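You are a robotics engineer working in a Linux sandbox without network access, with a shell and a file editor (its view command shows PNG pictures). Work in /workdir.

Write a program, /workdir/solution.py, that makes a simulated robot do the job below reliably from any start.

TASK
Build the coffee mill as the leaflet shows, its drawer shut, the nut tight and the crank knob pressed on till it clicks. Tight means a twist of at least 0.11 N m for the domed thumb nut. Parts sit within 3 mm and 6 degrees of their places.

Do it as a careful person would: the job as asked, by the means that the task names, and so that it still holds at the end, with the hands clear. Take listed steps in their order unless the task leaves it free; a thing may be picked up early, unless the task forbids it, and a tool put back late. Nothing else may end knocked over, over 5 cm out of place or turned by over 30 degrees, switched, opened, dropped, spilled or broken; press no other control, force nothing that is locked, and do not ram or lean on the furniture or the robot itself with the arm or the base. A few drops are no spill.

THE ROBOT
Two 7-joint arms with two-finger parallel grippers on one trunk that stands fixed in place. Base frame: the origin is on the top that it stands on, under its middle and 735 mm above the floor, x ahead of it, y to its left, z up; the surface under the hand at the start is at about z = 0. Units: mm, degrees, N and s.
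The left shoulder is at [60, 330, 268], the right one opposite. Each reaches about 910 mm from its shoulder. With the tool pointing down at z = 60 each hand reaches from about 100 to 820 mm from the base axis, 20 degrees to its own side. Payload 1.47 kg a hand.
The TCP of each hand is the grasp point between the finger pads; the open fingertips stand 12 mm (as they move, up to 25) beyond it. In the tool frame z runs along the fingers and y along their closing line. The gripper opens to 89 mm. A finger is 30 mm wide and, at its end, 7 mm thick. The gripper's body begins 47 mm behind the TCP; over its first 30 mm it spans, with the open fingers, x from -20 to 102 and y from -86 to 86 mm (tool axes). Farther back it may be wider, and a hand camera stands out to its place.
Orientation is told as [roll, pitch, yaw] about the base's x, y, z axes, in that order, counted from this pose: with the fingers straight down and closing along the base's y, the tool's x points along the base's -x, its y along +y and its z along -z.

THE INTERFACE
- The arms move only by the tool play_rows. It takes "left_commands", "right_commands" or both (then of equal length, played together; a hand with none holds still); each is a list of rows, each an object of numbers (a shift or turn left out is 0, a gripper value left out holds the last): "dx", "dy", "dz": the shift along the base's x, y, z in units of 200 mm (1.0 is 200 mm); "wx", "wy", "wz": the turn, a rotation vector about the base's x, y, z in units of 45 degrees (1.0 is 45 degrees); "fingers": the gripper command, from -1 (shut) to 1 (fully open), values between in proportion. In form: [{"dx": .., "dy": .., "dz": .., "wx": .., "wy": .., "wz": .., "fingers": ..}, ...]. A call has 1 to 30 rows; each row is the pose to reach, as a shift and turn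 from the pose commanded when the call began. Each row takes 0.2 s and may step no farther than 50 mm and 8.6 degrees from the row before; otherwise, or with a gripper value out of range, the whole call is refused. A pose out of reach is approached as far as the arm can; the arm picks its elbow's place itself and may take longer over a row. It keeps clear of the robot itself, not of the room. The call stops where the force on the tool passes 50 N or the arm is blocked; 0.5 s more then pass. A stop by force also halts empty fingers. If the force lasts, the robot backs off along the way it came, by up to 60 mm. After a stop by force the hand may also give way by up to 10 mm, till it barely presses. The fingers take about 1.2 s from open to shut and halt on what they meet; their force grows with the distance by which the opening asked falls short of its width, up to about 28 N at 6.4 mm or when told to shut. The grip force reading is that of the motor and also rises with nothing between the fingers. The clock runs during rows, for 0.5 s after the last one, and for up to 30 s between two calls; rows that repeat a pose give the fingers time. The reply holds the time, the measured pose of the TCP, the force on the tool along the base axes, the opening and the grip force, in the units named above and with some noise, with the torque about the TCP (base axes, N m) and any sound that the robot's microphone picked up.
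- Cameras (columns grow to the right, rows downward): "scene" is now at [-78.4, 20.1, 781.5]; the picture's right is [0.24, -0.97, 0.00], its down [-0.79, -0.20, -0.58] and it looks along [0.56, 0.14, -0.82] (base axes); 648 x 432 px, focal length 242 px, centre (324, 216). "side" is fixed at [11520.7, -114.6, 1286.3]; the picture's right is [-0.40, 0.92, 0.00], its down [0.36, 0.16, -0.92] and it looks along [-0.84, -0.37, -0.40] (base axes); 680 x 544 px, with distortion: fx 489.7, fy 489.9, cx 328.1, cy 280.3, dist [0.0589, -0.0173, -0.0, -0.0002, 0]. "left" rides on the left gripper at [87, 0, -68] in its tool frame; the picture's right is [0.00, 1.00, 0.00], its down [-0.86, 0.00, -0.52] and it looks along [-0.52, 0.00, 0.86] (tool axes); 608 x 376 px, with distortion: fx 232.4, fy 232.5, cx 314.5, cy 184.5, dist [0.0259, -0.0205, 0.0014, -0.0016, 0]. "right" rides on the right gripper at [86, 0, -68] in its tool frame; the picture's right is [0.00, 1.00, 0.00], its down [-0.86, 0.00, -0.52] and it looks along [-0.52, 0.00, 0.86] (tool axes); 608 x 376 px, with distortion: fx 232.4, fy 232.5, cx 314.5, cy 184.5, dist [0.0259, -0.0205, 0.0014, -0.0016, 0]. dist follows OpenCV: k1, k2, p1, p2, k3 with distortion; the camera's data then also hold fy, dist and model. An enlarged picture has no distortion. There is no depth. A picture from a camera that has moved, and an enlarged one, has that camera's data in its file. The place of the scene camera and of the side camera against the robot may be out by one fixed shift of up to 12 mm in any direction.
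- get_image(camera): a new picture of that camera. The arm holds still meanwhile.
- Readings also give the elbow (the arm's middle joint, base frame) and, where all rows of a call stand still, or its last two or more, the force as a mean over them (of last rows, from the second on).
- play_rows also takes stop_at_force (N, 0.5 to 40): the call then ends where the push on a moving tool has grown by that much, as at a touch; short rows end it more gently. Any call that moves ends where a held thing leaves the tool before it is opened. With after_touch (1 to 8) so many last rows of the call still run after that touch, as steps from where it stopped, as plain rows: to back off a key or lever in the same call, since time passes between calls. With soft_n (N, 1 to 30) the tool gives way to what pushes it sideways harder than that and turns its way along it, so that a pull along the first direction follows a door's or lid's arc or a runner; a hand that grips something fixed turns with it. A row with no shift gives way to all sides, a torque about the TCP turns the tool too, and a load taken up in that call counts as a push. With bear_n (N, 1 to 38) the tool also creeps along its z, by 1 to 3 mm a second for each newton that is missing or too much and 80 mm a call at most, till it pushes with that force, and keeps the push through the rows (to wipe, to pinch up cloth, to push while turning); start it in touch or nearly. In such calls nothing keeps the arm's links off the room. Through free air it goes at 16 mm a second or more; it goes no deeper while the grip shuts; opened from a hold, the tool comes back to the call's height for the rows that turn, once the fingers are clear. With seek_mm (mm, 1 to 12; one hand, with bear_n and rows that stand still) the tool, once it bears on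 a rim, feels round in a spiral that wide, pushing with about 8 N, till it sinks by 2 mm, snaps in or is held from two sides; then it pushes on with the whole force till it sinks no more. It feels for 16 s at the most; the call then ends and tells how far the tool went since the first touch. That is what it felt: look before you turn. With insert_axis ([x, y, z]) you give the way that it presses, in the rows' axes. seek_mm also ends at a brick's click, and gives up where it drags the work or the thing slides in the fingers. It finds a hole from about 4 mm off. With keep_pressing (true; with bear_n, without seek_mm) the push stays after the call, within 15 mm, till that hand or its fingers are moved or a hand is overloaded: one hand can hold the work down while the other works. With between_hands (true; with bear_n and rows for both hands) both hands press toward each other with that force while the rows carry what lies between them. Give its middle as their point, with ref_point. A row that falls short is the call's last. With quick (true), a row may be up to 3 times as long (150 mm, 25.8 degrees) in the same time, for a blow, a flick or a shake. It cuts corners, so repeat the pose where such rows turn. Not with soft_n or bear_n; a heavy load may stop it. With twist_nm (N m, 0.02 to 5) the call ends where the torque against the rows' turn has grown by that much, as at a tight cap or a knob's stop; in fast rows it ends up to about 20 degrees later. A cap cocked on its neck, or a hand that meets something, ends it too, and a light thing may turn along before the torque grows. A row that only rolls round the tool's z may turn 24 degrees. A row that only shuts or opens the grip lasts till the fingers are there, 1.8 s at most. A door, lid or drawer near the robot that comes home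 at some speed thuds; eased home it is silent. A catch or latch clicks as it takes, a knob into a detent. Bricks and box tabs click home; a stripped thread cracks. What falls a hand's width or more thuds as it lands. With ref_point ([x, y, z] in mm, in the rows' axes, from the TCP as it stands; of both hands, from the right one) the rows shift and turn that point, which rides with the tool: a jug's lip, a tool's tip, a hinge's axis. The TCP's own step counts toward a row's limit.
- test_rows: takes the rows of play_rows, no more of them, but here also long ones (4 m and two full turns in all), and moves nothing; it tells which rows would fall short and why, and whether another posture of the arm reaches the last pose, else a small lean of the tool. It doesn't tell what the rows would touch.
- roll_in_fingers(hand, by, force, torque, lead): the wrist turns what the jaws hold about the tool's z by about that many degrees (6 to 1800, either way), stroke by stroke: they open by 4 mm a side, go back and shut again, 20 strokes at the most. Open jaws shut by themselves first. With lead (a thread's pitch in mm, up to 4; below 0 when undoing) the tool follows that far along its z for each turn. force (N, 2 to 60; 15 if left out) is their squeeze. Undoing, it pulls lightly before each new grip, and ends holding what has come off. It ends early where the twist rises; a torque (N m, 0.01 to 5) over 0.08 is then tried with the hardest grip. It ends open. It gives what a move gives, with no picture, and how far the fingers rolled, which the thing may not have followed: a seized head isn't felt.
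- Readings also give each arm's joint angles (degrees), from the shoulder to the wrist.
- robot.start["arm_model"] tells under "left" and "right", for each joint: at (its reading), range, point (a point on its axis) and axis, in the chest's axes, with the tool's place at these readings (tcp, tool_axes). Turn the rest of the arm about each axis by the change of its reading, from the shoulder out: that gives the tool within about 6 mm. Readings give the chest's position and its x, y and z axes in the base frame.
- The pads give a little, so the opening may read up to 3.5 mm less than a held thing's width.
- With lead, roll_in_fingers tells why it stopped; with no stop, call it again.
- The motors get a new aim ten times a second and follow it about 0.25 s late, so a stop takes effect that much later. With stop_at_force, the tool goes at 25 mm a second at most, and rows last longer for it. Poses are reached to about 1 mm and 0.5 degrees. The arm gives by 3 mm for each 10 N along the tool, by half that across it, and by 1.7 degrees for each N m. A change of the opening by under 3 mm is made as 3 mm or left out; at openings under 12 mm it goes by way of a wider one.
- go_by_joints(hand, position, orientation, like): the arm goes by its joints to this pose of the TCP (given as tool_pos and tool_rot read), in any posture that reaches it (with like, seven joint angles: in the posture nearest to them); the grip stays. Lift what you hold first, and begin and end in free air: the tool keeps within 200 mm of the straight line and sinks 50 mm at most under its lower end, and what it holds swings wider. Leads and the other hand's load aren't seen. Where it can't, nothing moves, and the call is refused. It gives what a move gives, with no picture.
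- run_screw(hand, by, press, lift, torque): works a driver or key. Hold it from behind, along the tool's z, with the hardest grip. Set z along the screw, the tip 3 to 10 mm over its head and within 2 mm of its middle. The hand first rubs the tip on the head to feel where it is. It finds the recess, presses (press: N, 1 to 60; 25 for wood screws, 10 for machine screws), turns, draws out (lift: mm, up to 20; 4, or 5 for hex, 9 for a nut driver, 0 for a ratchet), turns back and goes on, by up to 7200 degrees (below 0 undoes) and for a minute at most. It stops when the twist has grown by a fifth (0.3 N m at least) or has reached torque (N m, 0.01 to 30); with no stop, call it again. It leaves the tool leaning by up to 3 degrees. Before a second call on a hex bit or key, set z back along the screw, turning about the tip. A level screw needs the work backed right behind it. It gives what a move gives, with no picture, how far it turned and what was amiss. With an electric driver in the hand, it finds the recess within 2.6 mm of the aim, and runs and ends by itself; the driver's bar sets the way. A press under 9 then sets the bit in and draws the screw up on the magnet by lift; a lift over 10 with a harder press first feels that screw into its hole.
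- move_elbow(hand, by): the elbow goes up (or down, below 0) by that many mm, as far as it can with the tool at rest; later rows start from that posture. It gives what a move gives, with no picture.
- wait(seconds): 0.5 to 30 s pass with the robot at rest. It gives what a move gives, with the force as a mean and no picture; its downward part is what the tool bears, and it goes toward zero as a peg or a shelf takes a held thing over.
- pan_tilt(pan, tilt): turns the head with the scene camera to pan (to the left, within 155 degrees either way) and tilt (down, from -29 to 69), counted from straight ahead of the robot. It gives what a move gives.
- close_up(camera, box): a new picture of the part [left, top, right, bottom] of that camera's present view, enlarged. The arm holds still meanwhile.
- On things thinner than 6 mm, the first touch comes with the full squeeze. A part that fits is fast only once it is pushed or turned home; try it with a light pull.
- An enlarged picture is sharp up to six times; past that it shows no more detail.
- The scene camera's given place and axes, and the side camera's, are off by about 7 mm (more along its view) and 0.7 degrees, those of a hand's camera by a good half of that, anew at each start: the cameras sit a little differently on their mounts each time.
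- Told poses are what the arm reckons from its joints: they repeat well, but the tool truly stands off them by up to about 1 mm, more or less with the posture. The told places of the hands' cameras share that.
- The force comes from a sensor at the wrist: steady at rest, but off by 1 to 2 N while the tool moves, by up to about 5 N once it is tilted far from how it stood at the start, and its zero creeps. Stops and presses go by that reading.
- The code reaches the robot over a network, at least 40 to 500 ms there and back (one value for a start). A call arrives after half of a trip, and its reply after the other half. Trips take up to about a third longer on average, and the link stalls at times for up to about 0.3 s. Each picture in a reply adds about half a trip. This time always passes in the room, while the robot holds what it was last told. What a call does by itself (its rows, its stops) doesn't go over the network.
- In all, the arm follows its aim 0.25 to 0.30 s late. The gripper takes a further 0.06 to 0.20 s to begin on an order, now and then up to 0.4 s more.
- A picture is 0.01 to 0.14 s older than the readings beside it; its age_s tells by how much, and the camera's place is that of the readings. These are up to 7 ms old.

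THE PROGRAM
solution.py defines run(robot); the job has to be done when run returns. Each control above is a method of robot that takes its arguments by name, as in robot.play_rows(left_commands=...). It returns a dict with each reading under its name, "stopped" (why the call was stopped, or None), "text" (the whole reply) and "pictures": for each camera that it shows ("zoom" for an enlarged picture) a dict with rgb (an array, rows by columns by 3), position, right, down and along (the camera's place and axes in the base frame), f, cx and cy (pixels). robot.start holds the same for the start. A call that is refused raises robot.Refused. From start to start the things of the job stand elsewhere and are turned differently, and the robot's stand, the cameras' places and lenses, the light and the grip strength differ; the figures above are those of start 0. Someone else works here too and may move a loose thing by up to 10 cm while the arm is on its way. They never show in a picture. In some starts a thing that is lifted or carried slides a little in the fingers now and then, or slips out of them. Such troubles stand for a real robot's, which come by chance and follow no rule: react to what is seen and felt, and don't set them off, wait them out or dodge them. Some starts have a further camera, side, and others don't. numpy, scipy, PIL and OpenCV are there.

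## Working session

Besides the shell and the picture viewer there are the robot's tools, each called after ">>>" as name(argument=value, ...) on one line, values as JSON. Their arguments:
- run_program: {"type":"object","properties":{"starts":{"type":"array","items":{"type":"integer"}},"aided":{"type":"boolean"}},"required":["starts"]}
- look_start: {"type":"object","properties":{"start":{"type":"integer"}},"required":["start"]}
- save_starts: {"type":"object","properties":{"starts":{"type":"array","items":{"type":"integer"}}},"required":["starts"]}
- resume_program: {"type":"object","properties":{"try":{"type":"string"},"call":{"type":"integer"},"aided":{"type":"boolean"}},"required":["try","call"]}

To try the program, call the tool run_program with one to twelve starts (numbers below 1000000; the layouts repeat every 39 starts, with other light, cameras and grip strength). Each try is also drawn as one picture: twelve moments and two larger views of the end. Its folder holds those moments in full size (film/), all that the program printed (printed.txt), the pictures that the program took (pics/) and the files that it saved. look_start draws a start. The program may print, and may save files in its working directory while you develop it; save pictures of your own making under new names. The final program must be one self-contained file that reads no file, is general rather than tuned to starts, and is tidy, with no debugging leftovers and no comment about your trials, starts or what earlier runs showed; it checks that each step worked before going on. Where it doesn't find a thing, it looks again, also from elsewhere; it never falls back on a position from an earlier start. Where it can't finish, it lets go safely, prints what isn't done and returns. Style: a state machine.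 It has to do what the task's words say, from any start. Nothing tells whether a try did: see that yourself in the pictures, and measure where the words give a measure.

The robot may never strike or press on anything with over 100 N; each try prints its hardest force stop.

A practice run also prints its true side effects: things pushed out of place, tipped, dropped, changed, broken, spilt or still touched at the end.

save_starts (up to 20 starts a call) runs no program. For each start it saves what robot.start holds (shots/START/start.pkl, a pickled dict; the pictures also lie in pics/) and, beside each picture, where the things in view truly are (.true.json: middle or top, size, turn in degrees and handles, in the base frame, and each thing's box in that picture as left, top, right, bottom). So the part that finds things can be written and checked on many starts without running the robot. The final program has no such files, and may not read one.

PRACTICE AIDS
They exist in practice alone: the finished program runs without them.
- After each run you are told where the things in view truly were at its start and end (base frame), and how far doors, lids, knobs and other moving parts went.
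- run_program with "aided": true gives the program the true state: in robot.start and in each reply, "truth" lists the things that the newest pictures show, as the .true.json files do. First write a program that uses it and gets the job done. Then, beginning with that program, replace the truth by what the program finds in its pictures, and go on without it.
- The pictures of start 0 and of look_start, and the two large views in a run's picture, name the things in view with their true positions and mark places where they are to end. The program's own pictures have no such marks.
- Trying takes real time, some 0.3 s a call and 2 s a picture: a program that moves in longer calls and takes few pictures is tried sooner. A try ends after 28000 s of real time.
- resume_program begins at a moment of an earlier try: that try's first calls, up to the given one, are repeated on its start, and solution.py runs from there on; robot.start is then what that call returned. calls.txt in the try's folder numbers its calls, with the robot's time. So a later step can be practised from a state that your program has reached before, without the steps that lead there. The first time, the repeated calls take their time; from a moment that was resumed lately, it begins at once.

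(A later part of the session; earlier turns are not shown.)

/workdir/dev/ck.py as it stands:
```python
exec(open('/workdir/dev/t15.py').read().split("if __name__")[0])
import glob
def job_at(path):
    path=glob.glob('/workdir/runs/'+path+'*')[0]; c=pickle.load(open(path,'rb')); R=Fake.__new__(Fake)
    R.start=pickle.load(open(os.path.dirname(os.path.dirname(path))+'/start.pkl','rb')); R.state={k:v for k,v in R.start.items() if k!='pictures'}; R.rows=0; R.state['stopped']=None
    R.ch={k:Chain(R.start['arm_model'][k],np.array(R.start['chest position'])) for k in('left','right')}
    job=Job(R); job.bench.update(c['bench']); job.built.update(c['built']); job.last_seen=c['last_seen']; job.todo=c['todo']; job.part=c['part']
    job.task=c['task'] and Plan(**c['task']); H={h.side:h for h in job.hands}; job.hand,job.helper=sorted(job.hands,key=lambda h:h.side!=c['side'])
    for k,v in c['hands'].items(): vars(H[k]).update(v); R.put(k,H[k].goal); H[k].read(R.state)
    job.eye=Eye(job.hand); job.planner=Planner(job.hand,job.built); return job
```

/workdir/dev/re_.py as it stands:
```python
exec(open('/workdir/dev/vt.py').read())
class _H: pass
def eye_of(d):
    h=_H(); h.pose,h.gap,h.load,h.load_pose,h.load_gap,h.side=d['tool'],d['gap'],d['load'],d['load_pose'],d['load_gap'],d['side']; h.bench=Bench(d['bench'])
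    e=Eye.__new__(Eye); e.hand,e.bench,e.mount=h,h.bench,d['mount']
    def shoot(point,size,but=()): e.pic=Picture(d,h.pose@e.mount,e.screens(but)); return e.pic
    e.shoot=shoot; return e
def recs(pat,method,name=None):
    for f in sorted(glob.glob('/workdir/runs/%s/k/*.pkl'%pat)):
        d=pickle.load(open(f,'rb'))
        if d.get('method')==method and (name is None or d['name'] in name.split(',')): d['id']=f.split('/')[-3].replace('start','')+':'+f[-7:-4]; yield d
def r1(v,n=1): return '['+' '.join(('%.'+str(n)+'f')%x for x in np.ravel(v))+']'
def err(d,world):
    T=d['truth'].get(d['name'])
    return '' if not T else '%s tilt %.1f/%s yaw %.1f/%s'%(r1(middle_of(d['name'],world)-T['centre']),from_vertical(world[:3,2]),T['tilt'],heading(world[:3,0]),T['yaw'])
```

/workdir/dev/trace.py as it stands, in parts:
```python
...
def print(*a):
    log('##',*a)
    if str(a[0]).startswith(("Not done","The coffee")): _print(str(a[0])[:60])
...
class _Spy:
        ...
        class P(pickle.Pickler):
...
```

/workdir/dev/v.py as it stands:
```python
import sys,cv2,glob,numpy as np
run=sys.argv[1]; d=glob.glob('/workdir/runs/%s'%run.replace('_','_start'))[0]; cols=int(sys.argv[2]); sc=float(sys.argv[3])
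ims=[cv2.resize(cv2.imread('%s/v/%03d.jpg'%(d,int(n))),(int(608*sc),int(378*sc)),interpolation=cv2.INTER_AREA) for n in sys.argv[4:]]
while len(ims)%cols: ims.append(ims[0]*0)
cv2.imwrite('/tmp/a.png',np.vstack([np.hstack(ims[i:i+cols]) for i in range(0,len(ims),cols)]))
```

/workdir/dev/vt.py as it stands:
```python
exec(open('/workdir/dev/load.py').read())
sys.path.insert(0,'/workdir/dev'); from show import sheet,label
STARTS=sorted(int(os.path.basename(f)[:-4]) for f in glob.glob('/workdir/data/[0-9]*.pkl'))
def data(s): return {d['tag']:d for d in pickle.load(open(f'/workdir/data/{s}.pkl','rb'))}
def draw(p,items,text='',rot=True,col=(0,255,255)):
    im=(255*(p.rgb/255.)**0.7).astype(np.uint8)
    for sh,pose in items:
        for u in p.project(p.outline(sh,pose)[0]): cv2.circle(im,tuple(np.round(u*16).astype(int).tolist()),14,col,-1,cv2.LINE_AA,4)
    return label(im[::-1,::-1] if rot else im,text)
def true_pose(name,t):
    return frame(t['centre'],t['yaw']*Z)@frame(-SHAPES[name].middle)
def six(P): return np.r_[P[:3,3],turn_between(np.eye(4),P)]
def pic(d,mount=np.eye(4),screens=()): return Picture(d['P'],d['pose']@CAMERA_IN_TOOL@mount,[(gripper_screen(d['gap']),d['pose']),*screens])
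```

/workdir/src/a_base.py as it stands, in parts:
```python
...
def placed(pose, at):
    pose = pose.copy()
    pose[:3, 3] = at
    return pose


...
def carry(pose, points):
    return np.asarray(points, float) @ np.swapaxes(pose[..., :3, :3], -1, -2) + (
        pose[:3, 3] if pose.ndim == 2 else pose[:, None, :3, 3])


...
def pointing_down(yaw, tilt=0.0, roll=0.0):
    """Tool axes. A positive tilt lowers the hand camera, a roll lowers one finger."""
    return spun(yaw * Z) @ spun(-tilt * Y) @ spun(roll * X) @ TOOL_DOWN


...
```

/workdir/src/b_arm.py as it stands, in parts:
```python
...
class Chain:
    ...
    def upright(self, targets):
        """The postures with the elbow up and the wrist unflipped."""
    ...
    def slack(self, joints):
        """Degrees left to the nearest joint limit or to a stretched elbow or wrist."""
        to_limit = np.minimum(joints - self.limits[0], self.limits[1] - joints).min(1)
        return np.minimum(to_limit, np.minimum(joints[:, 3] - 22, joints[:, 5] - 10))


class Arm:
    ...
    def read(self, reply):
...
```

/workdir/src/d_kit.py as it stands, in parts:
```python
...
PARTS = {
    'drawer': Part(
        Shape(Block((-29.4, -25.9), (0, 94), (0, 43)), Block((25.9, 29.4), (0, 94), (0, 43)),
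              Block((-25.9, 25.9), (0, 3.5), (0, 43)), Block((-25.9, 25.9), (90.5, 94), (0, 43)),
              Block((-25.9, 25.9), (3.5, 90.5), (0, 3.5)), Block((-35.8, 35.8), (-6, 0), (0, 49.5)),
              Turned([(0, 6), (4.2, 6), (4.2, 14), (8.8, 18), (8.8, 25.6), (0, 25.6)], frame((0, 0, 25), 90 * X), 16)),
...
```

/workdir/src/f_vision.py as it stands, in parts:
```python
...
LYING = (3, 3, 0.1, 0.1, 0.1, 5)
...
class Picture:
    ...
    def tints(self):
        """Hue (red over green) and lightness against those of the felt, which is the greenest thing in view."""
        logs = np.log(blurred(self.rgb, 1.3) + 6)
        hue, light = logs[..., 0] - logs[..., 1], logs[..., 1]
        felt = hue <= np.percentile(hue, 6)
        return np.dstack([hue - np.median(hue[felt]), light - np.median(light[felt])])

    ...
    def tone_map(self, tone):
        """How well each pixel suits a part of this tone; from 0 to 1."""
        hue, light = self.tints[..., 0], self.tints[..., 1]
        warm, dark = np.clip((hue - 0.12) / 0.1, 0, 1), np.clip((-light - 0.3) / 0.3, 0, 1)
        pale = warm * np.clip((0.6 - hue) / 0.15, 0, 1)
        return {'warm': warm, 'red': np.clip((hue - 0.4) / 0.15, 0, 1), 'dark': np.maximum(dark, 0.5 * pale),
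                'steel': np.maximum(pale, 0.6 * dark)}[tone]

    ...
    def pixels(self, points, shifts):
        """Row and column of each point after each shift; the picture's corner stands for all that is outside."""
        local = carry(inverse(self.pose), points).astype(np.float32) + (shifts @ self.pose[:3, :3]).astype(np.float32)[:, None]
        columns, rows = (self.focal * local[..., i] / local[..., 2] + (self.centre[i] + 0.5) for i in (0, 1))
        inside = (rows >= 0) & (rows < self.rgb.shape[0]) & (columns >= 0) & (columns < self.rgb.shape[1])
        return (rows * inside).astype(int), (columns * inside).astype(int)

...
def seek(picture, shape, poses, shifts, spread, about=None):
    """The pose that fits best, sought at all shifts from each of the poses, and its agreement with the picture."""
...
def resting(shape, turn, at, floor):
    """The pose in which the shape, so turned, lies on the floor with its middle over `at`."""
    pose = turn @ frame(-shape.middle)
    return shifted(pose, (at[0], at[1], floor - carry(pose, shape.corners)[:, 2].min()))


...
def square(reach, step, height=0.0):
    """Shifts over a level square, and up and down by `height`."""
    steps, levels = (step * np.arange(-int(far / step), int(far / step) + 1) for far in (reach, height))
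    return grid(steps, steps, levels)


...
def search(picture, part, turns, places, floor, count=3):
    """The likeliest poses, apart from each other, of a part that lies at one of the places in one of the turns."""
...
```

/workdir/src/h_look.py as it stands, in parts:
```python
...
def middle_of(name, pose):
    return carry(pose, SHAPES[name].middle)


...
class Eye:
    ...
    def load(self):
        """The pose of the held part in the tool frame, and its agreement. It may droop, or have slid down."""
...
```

```bash
cd /workdir; cat > /tmp/t2.py <<'E'
exec(open('/workdir/dev/ck.py').read())
job=job_at('042_start64/c/0181_PLAN'); H=job.hand; ch=H.chain
print(ch.limits); print(ch.points); print(ch.shoulder)
for tilt in (0,-20,-30,-40,-50,-60,-70,-75,-80):
    rs=np.arange(600,1050,5.); P=np.array([placed(pointing_down(180,tilt),ch.shoulder*(1,1,0)+(r,0,32)) for r in rs])
    P2=np.array([placed(pointing_down(0,-tilt),ch.shoulder*(1,1,0)+(r,0,32)) for r in rs])
    o=[]
    for Q in (P,P2):
        j,ok=ch.upright(Q); s=ch.slack(j)
        o.append((Q[0,:3,2].round(2),Q[0,:3,0].round(2),rs[ok].max() if ok.any() else 0, rs[ok&(s>4)].max() if (ok&(s>4)).any() else 0, j[ok&(s>4)][-1].round() if (ok&(s>4)).any() else 0))
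    print(tilt,*o[0]); print('   ',*o[1])
E
python3 /tmp/t2.py; grep -A45 '^PICK cone call 106' runs/042_start60/log.txt | cut -c1-250 | head -18
```

```text
[[-175. -116. -175.   -3. -175.  -95. -175.]
 [ 175.  118.  175.  181.  175.  178.  175.]]
[[ 60.1 330.  268. ]
 [ 60.1 330.  268. ]
 [-52.1 507.9 472.1]
 [-12.9 495.3 504.6]
 [277.7 351.  639. ]
 [277.7 351.  639. ]
 [342.5 311.4 542. ]]
[ 60.1 330.  268. ]
0 [ 0.  0. -1.] [ 1. -0.  0.] 725.0 720.0 [-0. 71.  0. 37. -0. 72.  0.]
    [ 0.  0. -1.] [-1.  0.  0.] 725.0 0 0
-20 [ 0.34 -0.   -0.94] [ 0.94 -0.    0.34] 805.0 800.0 [-0. 76.  0. 36. -0. 49.  0.]
    [ 0.34  0.   -0.94] [-0.94  0.   -0.34] 800.0 0 0
-30 [ 0.5  -0.   -0.87] [ 0.87 -0.    0.5 ] 835.0 835.0 [-0. 83.  0. 26. -0. 40.  0.]
    [ 0.5   0.   -0.87] [-0.87  0.   -0.5 ] 835.0 0 0
-40 [ 0.64 -0.   -0.77] [ 0.77 -0.    0.64] 855.0 855.0 [-0. 82.  0. 35. -0. 23.  0.]
    [ 0.64  0.   -0.77] [-0.77  0.   -0.64] 855.0 0 0
-50 [ 0.77 -0.   -0.64] [ 0.64 -0.    0.77] 870.0 0 0
    [ 0.77  0.   -0.64] [-0.64  0.   -0.77] 870.0 0 0
-60 [ 0.87 -0.   -0.5 ] [ 0.5  -0.    0.87] 875.0 0 0
    [ 0.87  0.   -0.5 ] [-0.5   0.   -0.87] 875.0 0 0
-70 [ 0.94 -0.   -0.34] [ 0.34 -0.    0.94] 865.0 0 0
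    [ 0.94  0.   -0.34] [-0.34  0.   -0.94] 865.0 0 0
-75 [ 0.97 -0.   -0.26] [ 0.26 -0.    0.97] 855.0 0 0
    [ 0.97  0.   -0.26] [-0.26  0.   -0.97] 0 0 0
-80 [ 0.98 -0.   -0.17] [ 0.17 -0.    0.98] 845.0 0 0
    [ 0.98  0.   -0.17] [-0.17  0.   -0.98] 0 0 0
PICK cone call 106 t212 real 783 cpu 133
    107 l play1 t246 [556.5 256.5 194.8] [-0 -20 -90] F [-0.6 0.2 0.1] g 44.7 
    108 l go_b t250 [847.0 138.5 83.2] [0 50 135] F [-0.5 0.3 0.2] g 44.7 
  P26 loose cone 0.87 [887.5 98.2 8.9] y-1.6 t0.1  | err [0.5 3.2 -0.6] true y-139.0 t0 0.6s
    111 l play1 t252 [846.9 141.2 83.0] [0 50 134] F [-0.4 0.5 0.0] g 44.7 
    112 l play13f t256 [881.4 104.7 41.5] [0 50 133] F [-0.2 0.5 0.5] g 44.7 
    113 l play5 t257 [881.5 104.7 41.3] [0 50 133] F [-0.4 0.3 0.4] g 44.7 
    114 l play1 t259 [883.0 105.7 48.5] [-0 50 133] F [-3.2 1.4 5.6] g 14.5 
    115 l play5f t260 [881.2 104.3 52.1] [-0 50 133] F [-0.2 0.6 0.0] g 0.0 stopped in row 3 (left hand): the held thing left the tool; the commanded pose is now the measured one
## PICK: the cone slipped out of the fingers
RECOVER cone call 116 t260 real 818 cpu 134
    117 l play1 t264 [881.2 104.3 52.0] [-0 50 133] F [-0.4 0.3 0.0] g 45.1 
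    118 l play1 t265 [880.7 104.9 61.4] [-0 50 133] F [-0.5 0.5 -0.1] g 45.1 
LOCATE cone call 118 t265 real 819 cpu 134
    119 l go_b t267 [751.5 139.3 307.8] [0 30 165] F [0.2 0.4 0.2] g 45.1 
  P27 candidates cone 0.76 [901 87 22] t0 0.69 [898 90 22] t180 0.60 [901 87 20] t100 0.16 [727 405 11] t100 true [901.0, 85.0, 22.0] 0
  P28 loose cone 0.95 [902.8 87.1 9.0] y0.5 t0.0  | err [1.8 2.1 -0.5] true y-136.0 t0 0.6s
  P29 loose cone 0.58 [897.0 89.2 34.0] y179.4 t180.0  | err [-4.0 4.2 -0.5] true y-136.0 t0 0.5s
```

```bash
cd /workdir/runs; grep -B3 -A22 '^PICK lid' 042_start57/log.txt | cut -c1-230 | head -40; echo; grep -B3 -A16 '^PICK lid' 042_start69/log.txt | cut -c1-230 | head -22;  grep -B3 -A16 '^PICK crank' 042_start69/log.txt | cut -c1-230 | head -22
```

```text
CHOOSE drawer call 151 t337 real 767 cpu 107
PLAN drawer call 151 t337 real 767 cpu 107
  plan lid aside tilt -50>-50 lift 0.0 w 26.2 46.2 [] at [883 -73 51] to [686 -257 51]
PICK lid call 151 t337 real 865 cpu 129
    152 r play1 t366 [545.5 -255.3 194.7] [-0 -20 90] F [-0.3 0.2 0.0] g 46.1 
    153 r go_b t370 [843.7 -103.7 93.8] [-0 50 -143] F [0.0 0.3 0.4] g 46.1 
  P38 loose lid 0.96 [888.1 -69.8 9.3] y-0.1 t0.1  | err [0.1 0.1 0.3] true y-38.0 t0 0.6s
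    156 r play1 t374 [840.9 -105.6 93.6] [-0 50 -143] F [-0.2 0.4 0.4] g 46.1 
    157 r play14f t378 [880.9 -74.9 51.8] [-0 50 -143] F [-0.2 0.3 -0.2] g 46.1 
    158 r play5 t380 [880.8 -75.3 51.5] [-0 50 -143] F [-0.5 0.6 0.3] g 46.1 
    159 r play1 t381 [880.9 -74.9 52.2] [-0 50 -143] F [-0.1 0.9 1.5] g 24.1 
    160 r play5f t383 [880.7 -75.9 71.6] [-0 50 -143] F [-0.4 0.3 -0.7] g 24.1 
SET_ASIDE lid call 160 t383 real 897 cpu 130
    161 r go_b t386 [758.9 -219.6 130.7] [-2 43 -105] F [-0.1 0.4 -0.5] g 24.1 
    162 r go_b t388 [685.2 -256.4 111.6] [0 50 -90] F [-0.3 0.3 -0.4] g 24.1 
    163 r play1 t389 [685.9 -256.5 96.1] [0 50 -90] F [-0.1 0.1 -0.3] g 24.1 
    164 r play21f t394 [685.7 -255.4 52.1] [0 50 -90] F [-0.5 0.3 0.6] g 24.1 TOUCH
    165 r play1 t396 [686.0 -256.5 52.1] [0 50 -90] F [-0.2 0.4 0.3] g 46.4 
    166 r play3 t398 [685.6 -306.5 94.6] [0 50 -90] F [-0.5 0.4 0.4] g 46.4 
LOCATE lid call 166 t398 real 914 cpu 131
    167 r go_b t402 [606.8 -247.7 325.8] [-0 20 180] F [0.0 0.4 0.4] g 46.4 
  P39 candidates lid 0.87 [687 -248 21] t0 0.82 [687 -245 21] t180 0.80 [687 -248 25] t160 0.35 [569 -186 123] t160 true [686.0, -247.0, 21.0] 0
  P40 loose lid 0.98 [687.0 -246.8 9.0] y-0.3 t0.1  | err [1.0 0.2 0.0] true y22.0 t0 0.7s
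  P41 loose lid 0.46 [687.4 -246.2 23.2] y179.6 t178.5  | err [1.0 0.8 -9.8] true y22.0 t0 0.8s
  P42 loose lid 0.47 [682.3 -247.0 36.0] y170.8 t160.1  | err [0.4 -0.6 3.7] true y22.0 t0 0.8s
    176 r go_b t423 [684.9 -246.5 161.6] [-0 -10 -15] F [-0.5 0.5 0.0] g 46.4 
--
CHOOSE hopper call 305 t724 real 1590 cpu 231
PLAN hopper call 305 t724 real 1590 cpu 231
  plan lid final tilt -0>-0 lift 0.0 w 26.2 46.2 [] at [686 -247 50] to [545 -153 187]
PICK lid call 305 t724 real 1598 cpu 234
    306 r play1 t734 [545.4 -235.1 257.1] [-0 -40 90] F [-0.6 1.0 0.1] g 46.1 
    307 r go_b t737 [686.0 -246.2 115.7] [0 -0 -173] F [-0.1 0.5 0.1] g 46.1 
  P68 loose lid 0.99 [685.6 -246.6 9.3] y-0.4 t0.0  | err [-0.4 0.4 0.3] true y22.0 t0 0.8s
    310 r play1 t741 [685.7 -246.2 115.8] [0 -0 -173] F [-0.3 0.6 0.0] g 46.1 
    311 r play13f t744 [685.6 -246.1 50.5] [0 -0 -173] F [-0.2 0.8 0.1] g 46.1 
    312 r play5 t746 [685.9 -246.3 50.3] [0 -0 -173] F [-0.5 0.7 0.0] g 46.1 
    313 r play1 t748 [686.0 -246.3 50.3] [0 -0 -173] F [-0.2 0.5 0.1] g 25.2 
    314 r play5f t750 [685.5 -246.3 70.2] [0 -0 -173] F [-0.4 0.7 -0.6] g 24.1 
ALIGN lid call 314 t750 real 1619 cpu 235

CHOOSE hopper call 280 t634 real 1385 cpu 183
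PLAN hopper call 280 t634 real 1385 cpu 183
  plan lid final tilt -50>-50 lift 0.0 w 26.2 46.2 [] at [876 -120 51] to [546 -162 188]
PICK lid call 280 t634 real 1393 cpu 185
    281 r play1 t643 [546.9 -235.2 258.2] [-0 -40 90] F [-0.4 0.0 0.6] g 46.0 
    282 r go_b t647 [842.4 -155.3 93.7] [-0 50 -135] F [-0.5 0.0 0.6] g 46.0 
  P52 loose lid 0.96 [880.1 -114.9 9.3] y-1.9 t0.2  | err [1.1 0.1 0.3] true y-47.0 t0 0.6s
    285 r play1 t651 [837.1 -154.6 93.0] [0 50 -136] F [-0.7 -0.1 0.7] g 46.0 
    286 r play14f t655 [873.0 -120.5 51.7] [0 50 -136] F [-0.5 -0.6 0.8] g 46.0 
    287 r play5 t657 [873.6 -121.3 51.7] [0 50 -136] F [-0.5 -0.2 0.6] g 46.0 
    288 r play1 t658 [873.6 -120.7 52.6] [0 50 -136] F [-1.1 0.7 2.0] g 26.0 
    289 r play4f t660 [873.1 -121.5 71.3] [0 50 -136] F [-0.6 -0.2 -0.3] g 26.0 
ALIGN lid call 289 t660 real 1417 cpu 186
    290 r go_b t663 [810.5 -142.8 139.4] [-1 50 -124] F [-0.1 -2.5 -6.3] g 0.0 stopped (right hand): the held thing left the tool; the commanded pose is now the measured one
## ALIGN: the lid slipped out of the fingers
RECOVER lid call 291 t663 real 1426 cpu 187
    292 r play1 t668 [813.3 -137.8 160.8] [1 50 -122] F [-0.4 -0.1 0.6] g 46.0 
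LOCATE lid call 292 t668 real 1428 cpu 187
    293 r go_b t671 [737.3 -158.2 326.4] [0 20 -165] F [-0.5 0.1 0.8] g 46.5 
  P53 candidates lid 0.88 [861 -123 21] t0 0.79 [858 -123 25] t160 0.78 [858 -123 25] t160 0.23 [774 183 16] t160 true [857.0, -122.0, 21.0] 0
--
  P60 loose lid 0.46 [852.7 -114.3 36.0] y96.8 t160.0  | err [-3.8 3.6 3.7] true y-42.0 t0 0.8s
CHOOSE setting ring call 366 t809 real 1652 cpu 220
PLAN setting ring call 366 t809 real 1652 cpu 220
  plan crank final tilt -0>-0 lift 0.0 w 22.0 42.0 [] at [590 -380 36] to [546 -154 205]
PICK crank call 366 t809 real 1653 cpu 221
    367 r play1 t817 [546.9 -235.5 301.5] [-0 -40 90] F [0.0 0.0 0.8] g 41.5 
    368 r go_b t820 [589.6 -380.6 101.3] [0 -0 179] F [-0.2 -0.1 0.9] g 41.5 
  P73 loose crank 0.95 [586.3 -379.9 9.1] y-0.7 t0.0  | err [0.9 -0.4 -0.4] true y-1.0 t0 0.7s
    371 r play1 t823 [586.9 -379.6 101.0] [0 -0 179] F [0.0 -0.1 0.8] g 41.5 
    372 r play14f t827 [586.2 -379.9 36.0] [0 -0 179] F [-0.5 -0.1 1.1] g 41.5 
    373 r play5 t829 [586.2 -380.0 35.5] [0 -0 179] F [-0.3 -0.3 0.8] g 41.5 
    374 r play1 t831 [586.2 -380.0 35.5] [0 -0 179] F [-0.6 -0.3 0.9] g 22.0 
    375 r play5f t833 [586.5 -380.1 56.1] [0 -0 179] F [-0.1 0.0 0.1] g 22.0 
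ALIGN crank call 375 t833 real 1672 cpu 222
    376 r go_b t836 [623.4 -326.4 116.6] [0 0 -133] F [-0.3 0.9 2.1] g 0.0 stopped (right hand): the held thing left the tool; the commanded pose is now the measured one
## ALIGN: the crank slipped out of the fingers
RECOVER crank call 377 t836 real 1679 cpu 223
    378 r play1 t840 [622.8 -328.1 116.1] [0 0 -133] F [-0.3 -0.3 0.7] g 41.5 
LOCATE crank call 378 t840 real 1681 cpu 223
    379 r go_b t843 [543.6 -327.8 325.9] [0 20 180] F [-0.6 -0.1 0.7] g 41.5 
  P74 candidates crank 0.91 [642 -330 22] t0 0.83 [645 -330 22] t0 0.75 [477 -402 11] t90 0.67 [645 -339 20] t90 true [640.0, -330.0, 22.0] 0
--
  P84 loose crank 0.59 [607.5 -349.9 20.0] y27.3 t90.0  | err [-4.0 8.9 -2.0] true y23.0 t0 0.7s
```

```bash
cd /workdir/runs; grep -v '^    ' 042_start71/log.txt | grep -n 'ring burr\|^##' | cut -c1-230 | awk 'NR<14 || (NR>60 && NR<105)'; grep -c . 042_start71/log.txt
```

```text
8:LOCATE ring burr call 21 t33 real 262 cpu 40
9:  P6 candidates ring burr 0.74 [253 -264 24] t180 0.65 [253 -264 24] t0 0.53 [-37 -3 20] t90 0.50 [-34 -6 20] t90 true [252.0, -263.0, 24.0] 0
10:  P7 loose ring burr 0.83 [254.6 -263.7 22.0] y179.8 t178.5  | err [2.8 -0.4 -17.0] true y113.0 t0 0.6s
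11:  P8 loose ring burr 0.94 [253.5 -263.8 9.0] y-0.6 t0.1  | err [1.5 -0.8 -0.0] true y113.0 t0 0.6s
12:  P9 loose ring burr 0.44 [-32.0 -20.9 20.0] y-72.1 t90.0  | err [-288.7 256.4 -4.0] true y113.0 t0 0.6s
13:  P10 loose ring burr 0.39 [-37.8 13.3 20.0] y93.4 t90.0  | err [-287.6 261.5 -4.0] true y113.0 t0 0.7s
14:  P12 candidates ring burr 0.73 [253 -264 24] t180 0.69 [-37 0 24] t115 0.69 [-37 3 25] t50 0.64 [-46 15 25] t50 true [252.0, -263.0, 24.0] 0
15:  P13 loose ring burr 0.83 [254.6 -263.7 22.2] y179.9 t178.6  | err [2.7 -0.4 -16.8] true y113.0 t0 0.6s
16:  P14 loose ring burr 0.48 [-38.5 18.4 33.0] y77.4 t121.7  | err [-290.4 268.6 1.1] true y113.0 t0 0.7s
17:  P15 loose ring burr 0.41 [-36.2 -13.3 15.3] y81.5 t50.0  | err [-286.5 261.0 1.0] true y113.0 t0 0.7s
18:  P16 loose ring burr 0.58 [-40.8 5.3 15.3] y90.1 t50.1  | err [-292.9 279.8 1.0] true y113.0 t0 0.7s
20:  P17 candidates ring burr 0.78 [253 -264 24] t180 0.69 [253 -264 24] t0 0.54 [-19 -30 20] t90 0.53 [-40 -9 20] t90 true [252.0, -263.0, 24.0] 0
21:  P18 loose ring burr 0.80 [252.0 -264.0 39.0] y-179.7 t180.0  | err [-0.0 -1.0 -0.0] true y113.0 t0 0.7s
145:  P104 candidates ring burr 0.81 [253 -264 24] t180 0.76 [253 -264 24] t0 0.53 [-25 -27 20] t90 0.50 [-40 -9 20] t90 true [252.0, -263.0, 24.0] 0
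146:  P105 loose ring burr 0.81 [252.2 -264.1 39.0] y-179.8 t180.0  | err [0.3 -1.1 -0.0] true y113.0 t0 0.7s
147:  P106 loose ring burr 0.95 [252.7 -263.7 9.0] y-0.9 t0.1  | err [0.7 -0.7 -0.0] true y113.0 t0 0.7s
148:  P107 loose ring burr 0.46 [-14.1 -14.8 20.0] y59.5 t90.0  | err [-274.8 236.0 -4.0] true y113.0 t0 0.7s
149:  P108 loose ring burr 0.30 [-41.5 -20.6 20.0] y89.8 t90.0  | err [-288.6 256.6 -4.0] true y113.0 t0 0.7s
150:  P110 candidates ring burr 0.32 [698 -135 29] t90 0.32 [689 -129 29] t90 0.28 [668 -147 29] t90 0.25 [703 -399 20] t90 true [252.0, -263.0, 24.0] 0
151:  P111 candidates ring burr 0.43 [256 -414 20] t90 0.42 [223 -417 20] t90 0.40 [571 -414 20] t90 0.26 [659 -144 29] t90 true [252.0, -263.0, 24.0] 0
152:  P112 loose ring burr 0.54 [253.0 -431.1 20.0] y-83.2 t90.0  | err [0.9 -153.1 -4.0] true y113.0 t0 0.6s
153:  P113 loose ring burr 0.40 [222.8 -431.2 20.0] y-92.3 t90.0  | err [-29.3 -153.2 -4.0] true y113.0 t0 0.7s
154:  P115 loose ring burr 0.37 [254.2 -435.7 20.0] y89.6 t90.0  | err [2.1 -157.7 -4.0] true y113.0 t0 0.7s
155:  P116 candidates ring burr 0.44 [844 -414 20] t90 0.42 [496 -417 20] t90 0.41 [598 -414 20] t90 0.33 [599 -180 29] t90 true [252.0, -263.0, 24.0] 0
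156:  P117 loose ring burr 0.42 [840.7 -429.9 20.0] y-171.0 t90.0  | err [588.8 -151.9 -4.0] true y113.0 t0 0.7s
157:  P118 loose ring burr 0.42 [491.4 -430.7 20.0] y-54.0 t90.0  | err [239.3 -152.7 -4.0] true y113.0 t0 0.7s
158:  P119 loose ring burr 0.37 [592.9 -430.4 20.0] y-104.7 t90.0  | err [340.8 -152.4 -4.0] true y113.0 t0 0.7s
159:  P120 candidates ring burr 0.70 [253 -261 24] t0 0.66 [253 -264 24] t180 0.58 [-43 0 20] t90 0.57 [253 -261 29] t90 true [252.0, -263.0, 24.0] 0
160:  P121 loose ring burr 0.95 [253.3 -262.7 9.0] y-0.1 t0.1  | err [1.3 0.3 -0.0] true y113.0 t0 0.6s
161:  P122 loose ring burr 0.83 [255.7 -270.7 23.1] y179.1 t179.0  | err [3.7 -8.0 -15.9] true y113.0 t0 0.6s
162:  P123 loose ring burr 0.50 [-35.4 13.2 20.0] y73.5 t90.0  | err [-287.1 261.2 -4.0] true y113.0 t0 0.7s
163:  P124 loose ring burr 0.56 [254.1 -246.4 29.0] y84.4 t90.0  | err [-2.0 2.1 5.0] true y113.0 t0 0.7s
164:  P126 candidates ring burr 0.19 [724 -408 20] t90 0.17 [718 -390 29] t90 0.15 [721 -396 20] t90 0.15 [958 -408 20] t90 true [252.0, -263.0, 24.0] 0
165:  P127 candidates ring burr 0.75 [250 -267 24] t0 0.71 [250 -267 24] t180 0.58 [250 -270 29] t90 0.50 [61 -387 20] t90 true [252.0, -263.0, 24.0] 0
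166:  P128 loose ring burr 0.84 [252.7 -264.8 8.9] y-0.4 t0.1  | err [0.7 -1.8 -0.1] true y113.0 t0 0.6s
167:  P129 loose ring burr 0.74 [255.7 -259.1 21.7] y179.8 t177.4  | err [4.0 4.5 -17.3] true y113.0 t0 0.6s
168:  P130 loose ring burr 0.45 [248.6 -284.5 29.0] y83.4 t90.0  | err [-0.2 -6.9 5.0] true y113.0 t0 0.7s
169:  P131 loose ring burr 0.31 [70.7 -396.9 20.0] y145.3 t90.0  | err [-186.1 -119.7 -4.0] true y113.0 t0 0.6s
170:  P133 candidates ring burr 0.37 [763 -411 20] t90 0.37 [1126 -412 20] t90 0.37 [955 -411 20] t90 0.26 [845 -174 29] t90 true [252.0, -263.0, 24.0] 0
171:## LOCATE: the ring burr was not found
172:RECOVER ring burr call 422 t825 real 1827 cpu 318
173:CHOOSE ring burr call 422 t825 real 1827 cpu 318
174:PLAN ring burr call 422 t825 real 1827 cpu 318
175:LOCATE ring burr call 422 t825 real 1827 cpu 318
176:  P134 candidates ring burr 0.57 [544 -153 122] t0 0.52 [541 -153 122] t180 0.30 [544 -150 127] t90 0.22 [707 -138 29] t90 true [252.0, -263.0, 24.0] 0
177:  P135 loose ring burr 0.72 [542.3 -153.1 91.9] y1.2 t3.6  | err [291.2 110.0 82.9] true y113.0 t0 0.7s
178:  P136 loose ring burr 0.49 [544.2 -152.9 118.6] y-177.6 t177.0  | err [291.4 110.1 79.6] true y113.0 t0 0.6s
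179:  P137 candidates ring burr 0.59 [544 -153 122] t0 0.51 [541 -156 122] t180 0.40 [544 -150 129] t25 0.34 [778 -399 24] t115 true [252.0, -263.0, 24.0] 0
180:  P138 loose ring burr 0.72 [542.5 -153.1 91.9] y1.7 t3.3  | err [291.3 110.0 82.9] true y113.0 t0 0.7s
181:  P139 loose ring burr 0.49 [544.3 -152.9 118.5] y179.2 t176.6  | err [291.4 110.1 79.5] true y113.0 t0 0.7s
182:  P140 loose ring burr 0.72 [543.5 -149.6 92.6] y-111.1 t6.8  | err [291.8 111.6 83.5] true y113.0 t0 0.7s
183:  P141 candidates ring burr 0.42 [541 -159 122] t0 0.40 [541 -159 122] t180 0.39 [544 -159 129] t25 0.33 [766 -405 24] t115 true [252.0, -263.0, 24.0] 0
184:  P142 loose ring burr 0.75 [544.8 -155.0 90.9] y0.3 t3.8  | err [292.0 107.4 81.9] true y113.0 t0 0.7s
185:  P143 candidates ring burr 0.80 [253 -264 24] t180 0.73 [253 -264 24] t0 0.71 [-31 0 24] t115 0.70 [-19 6 25] t50 true [252.0, -263.0, 24.0] 0
186:  P144 loose ring burr 0.76 [251.9 -264.1 27.5] y-180.0 t178.4  | err [-0.0 -1.4 -11.5] true y113.0 t0 0.7s
187:  P145 loose ring burr 0.95 [252.7 -263.8 9.0] y0.2 t0.1  | err [0.7 -0.8 -0.0] true y113.0 t0 0.7s
188:  P146 loose ring burr 0.56 [-38.1 15.6 30.6] y88.1 t115.0  | err [-290.6 265.0 0.2] true y113.0 t0 0.7s
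453
```

```bash
cd /workdir/runs; sed -n 1,22p 042_start71/log.txt | cut -c1-200 | grep -v '^  P[0-9]* \(loose\|cand\)'; grep -v '^    ' 042_start71/log.txt | sed -n '188,225p' | cut -c1-170; grep -A3 '^ALIGN lid call 314' 042_start57/log.txt | cut -c1-220; cd ..; python3 dev/v.py 042_71 3 0.62 6 7 8 13 105 106
```

```text
FIND_BOARD None call 0 t0 real 0 cpu 1
    1 l play1 t1 [462.9 -10.9 399.5] [-0 0 0] F [0.0 0.2 -0.5] g 88.8 
    2 l go_b t4 [359.5 440.4 417.8] [0 -0 -160] F [0.0 0.3 -0.5] g 88.8 
    3 r play1 t5 [382.5 -420.5 400.5] [-0 0 0] F [0.0 0.1 0.0] g 88.8 
    4 r go_b t9 [360.1 -440.5 417.8] [-0 0 160] F [-0.1 0.0 0.1] g 88.8 
FIND_CASE None call 6 t9 real 20 cpu 3
    7 r go_b t16 [555.6 -150.2 354.6] [0 0 90] F [0.3 -0.2 -0.1] g 88.8 
    8 r play1 t18 [555.0 -150.6 354.5] [0 0 90] F [0.3 -0.2 0.0] g 42.0 
  P2 case case 0.98 [544.5 -154.2 9.0] y-0.0 t0.0  | err [-0.5 -1.4 0.0] true y0.0 t0 0.7s
SURVEY None call 12 t18 real 36 cpu 5
    13 r go_b t26 [220.7 -268.2 335.0] [0 20 -150] F [0.1 0.0 0.1] g 42.0 
    16 r go_b t29 [468.6 -250.0 335.5] [0 20 -165] F [0.0 0.0 -0.1] g 42.0 
    19 r go_b t33 [724.1 -249.8 335.1] [0 20 -165] F [0.1 0.1 0.0] g 42.0 
  survey drawer [351 -300] spindle [385 -109] cone [209 -103] hopper [715 -108] lid [845 -138] setting ring [481 -336] crank [601 -323] nut [698 -198] knob [515 -278]
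CHOOSE None call 21 t33 real 262 cpu 40
PLAN None call 21 t33 real 262 cpu 40
LOCATE ring burr call 21 t33 real 262 cpu 40
    22 r go_b t68 [175.4 -284.7 325.9] [0 20 -165] F [-0.1 0.1 0.2] g 42.0 
  P146 loose ring burr 0.56 [-38.1 15.6 30.6] y88.1 t115.0  | err [-290.6 265.0 0.2] true y113.0 t0 0.7s
  P147 loose ring burr 0.54 [-18.7 -6.0 19.6] y99.0 t54.8  | err [-270.6 269.2 4.2] true y113.0 t0 0.6s
  P149 candidates ring burr 0.34 [713 -33 33] t70 0.33 [955 -405 24] t70 0.31 [689 -129 29] t90 0.31 [734 -138 29] t90 true [252.0, -263.0, 24.0] 0
  P150 candidates ring burr 0.44 [250 -414 20] t90 0.43 [223 -417 20] t90 0.42 [550 -414 20] t90 0.39 [544 -210 131] t115 true [252.0, -263.0, 24.0] 0
  P151 loose ring burr 0.54 [253.1 -431.1 20.0] y-82.0 t90.0  | err [1.1 -153.1 -4.0] true y113.0 t0 0.7s
  P152 loose ring burr 0.52 [226.7 -431.1 20.0] y171.3 t90.0  | err [-25.2 -153.1 -4.0] true y113.0 t0 0.6s
  P153 loose ring burr 0.39 [554.6 -431.0 20.0] y-79.5 t90.0  | err [302.6 -153.0 -4.0] true y113.0 t0 0.7s
  P155 loose ring burr 0.37 [248.9 -435.9 20.0] y92.3 t90.0  | err [-3.0 -157.9 -4.0] true y113.0 t0 0.6s
  P156 candidates ring burr 0.41 [496 -417 20] t90 0.40 [772 -414 20] t90 0.40 [631 -414 20] t90 0.37 [836 -180 33] t115 true [252.0, -263.0, 24.0] 0
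  P157 loose ring burr 0.40 [494.0 -430.7 20.0] y-71.8 t90.0  | err [241.9 -152.7 -4.0] true y113.0 t0 0.7s
  P158 candidates ring burr 0.72 [253 -261 31] t25 0.70 [253 -264 24] t0 0.67 [253 -264 24] t180 0.57 [-1 -36 20] t90 true [252.0, -263.0, 24.0] 0
  P159 loose ring burr 0.72 [254.4 -269.3 17.5] y103.9 t25.0  | err [0.9 -0.2 7.1] true y113.0 t0 0.7s
  P160 loose ring burr 0.94 [252.9 -262.9 9.0] y0.5 t0.1  | err [1.0 0.1 -0.0] true y113.0 t0 0.6s
  P161 loose ring burr 0.82 [255.3 -271.0 23.0] y179.1 t179.1  | err [3.4 -8.2 -16.0] true y113.0 t0 0.6s
  P162 loose ring burr 0.58 [-5.6 -19.5 20.0] y86.5 t90.0  | err [-259.5 228.6 -4.0] true y113.0 t0 0.6s
  P164 loose ring burr 0.80 [254.2 -260.3 9.1] y-146.5 t8.4  | err [0.8 1.0 -0.1] true y113.0 t0 0.6s
PLAN ring burr call 495 t998 real 2104 cpu 421
  plan ring burr final tilt -35>-40 lift 14 w 40 60 [] at [248 -252 49] to [533 -146 140]
PICK ring burr call 495 t998 real 2128 cpu 442
  P165 loose ring burr 0.91 [256.0 -262.0 9.1] y-173.8 t8.4  | err [1.9 0.2 -0.1] true y113.0 t0 0.7s
## PICK: the ring burr lies otherwise than it seemed
RECOVER ring burr call 499 t1030 real 2147 cpu 443
CHOOSE ring burr call 499 t1030 real 2147 cpu 443
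PLAN ring burr call 499 t1030 real 2147 cpu 443
  plan ring burr final tilt -40>-40 lift 14 w 40 60 [] at [247 -257 52] to [537 -148 144]
PICK ring burr call 499 t1030 real 2169 cpu 464
  P166 loose ring burr 0.84 [256.3 -262.9 8.9] y170.9 t8.3  | err [2.1 -0.1 -0.2] true y113.0 t0 0.7s
## PICK: the ring burr lies otherwise than it seemed
RECOVER ring burr call 503 t1056 real 2188 cpu 465
CHOOSE ring burr call 503 t1056 real 2188 cpu 465
PLAN ring burr call 503 t1056 real 2188 cpu 465
  plan ring burr final tilt -38>-40 lift 14 w 40 60 [] at [253 -271 52] to [537 -148 144]
PICK ring burr call 503 t1056 real 2211 cpu 486
  P167 loose ring burr 0.87 [254.2 -261.0 8.7] y-169.0 t8.3  | err [0.2 1.1 -0.4] true y113.0 t0 0.7s
## PICK: the ring burr lies otherwise than it seemed
RECOVER ring burr call 509 t1089 real 2237 cpu 488
CHOOSE ring burr call 509 t1089 real 2237 cpu 488
PLAN ring burr call 509 t1089 real 2237 cpu 488
ALIGN lid call 314 t750 real 1619 cpu 235
    315 r go_b t752 [669.5 -234.0 150.5] [0 0 -172] F [-0.3 1.1 -0.5] g 24.1 
    316 r go_b t754 [570.2 -186.5 272.0] [0 1 -168] F [0.1 1.2 0.0] g 0.0 stopped (right hand): the held thing left the tool; the commanded pose is now the measured one
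    317 l wait t757 [359.9 439.8 417.6] [-0 0 -160] F [-0.2 0.4 -0.4] g 88.9  heard: thud, thud
```

View /tmp/a.png

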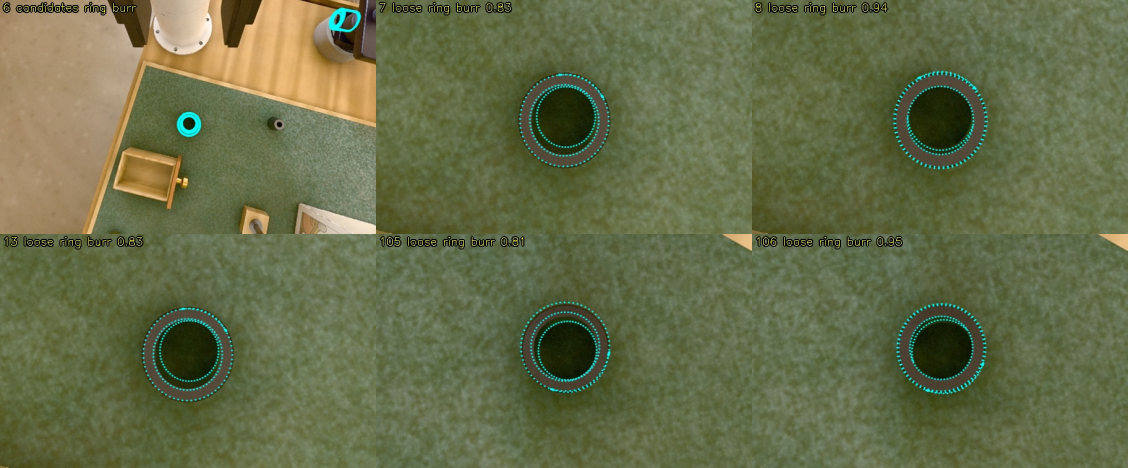

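```bash
cd /workdir; cat > /tmp/t2.py <<'E'
exec(open('/workdir/dev/re_.py').read())
ims=[]
for n in (11,109,125,164,165,166):
    d=pickle.load(open('/workdir/runs/042_start71/k/%03d.pkl'%n,'rb')); e=eye_of(d); p=e.shoot(0,0,['ring burr']); P=PARTS['ring burr']
    c=np.array(d['truth']['ring burr']['centre']); pose=resting(P.shape,np.eye(4),c,9)
    Q,a=seek(p,P.shape,[pose],square(5,1),LYING)
    tm=p.tone_map('dark'); suits=tm[p.pixels(carry(Q,P.shape.skin[:30]),np.zeros((1,3)))].mean()
    print(n,'agree %.2f'%a,'suits %.2f'%suits,r1(middle_of('ring burr',Q)-c),[ '%.2f'%m for fl in (9,0) for m,_ in search(p,P,[np.eye(4)],(c+square(16,2))[:,:2],fl,1)], p.tints[p.pixels(carry(Q,P.shape.skin[:30]),np.zeros((1,3)))].mean(1))
    ims.append(draw(p,[(P.shape,Q)],str(n)))
cv2.imwrite('/tmp/a.png',cv2.resize(np.vstack([np.hstack([np.array(cv2.resize(np.array(i),(608,376))) for i in ims[k:k+3]]) for k in (0,3)])[...,::-1],None,fx=.8,fy=.8))
E
python3 /tmp/t2.py
```

```text
11 agree 0.90 suits 0.25 [-0.4 -0.5 -0.0] ['0.05'] [[0.36 0.43]]
109 agree 0.90 suits 0.28 [-0.3 -0.5 0.0] [] [[0.34 0.39]]
125 agree 0.90 suits 0.29 [0.0 -0.8 0.0] ['0.22'] [[0.33 0.42]]
164 agree 0.89 suits 0.19 [-0.5 -0.5 -0.1] ['0.05', '0.05'] [[0.42 0.72]]
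165 agree 0.90 suits 0.32 [0.2 -0.4 -0.2] [] [[0.31 0.54]]
166 agree 0.83 suits 0.31 [0.2 -0.2 -0.2] [] [[0.3  0.46]]
```

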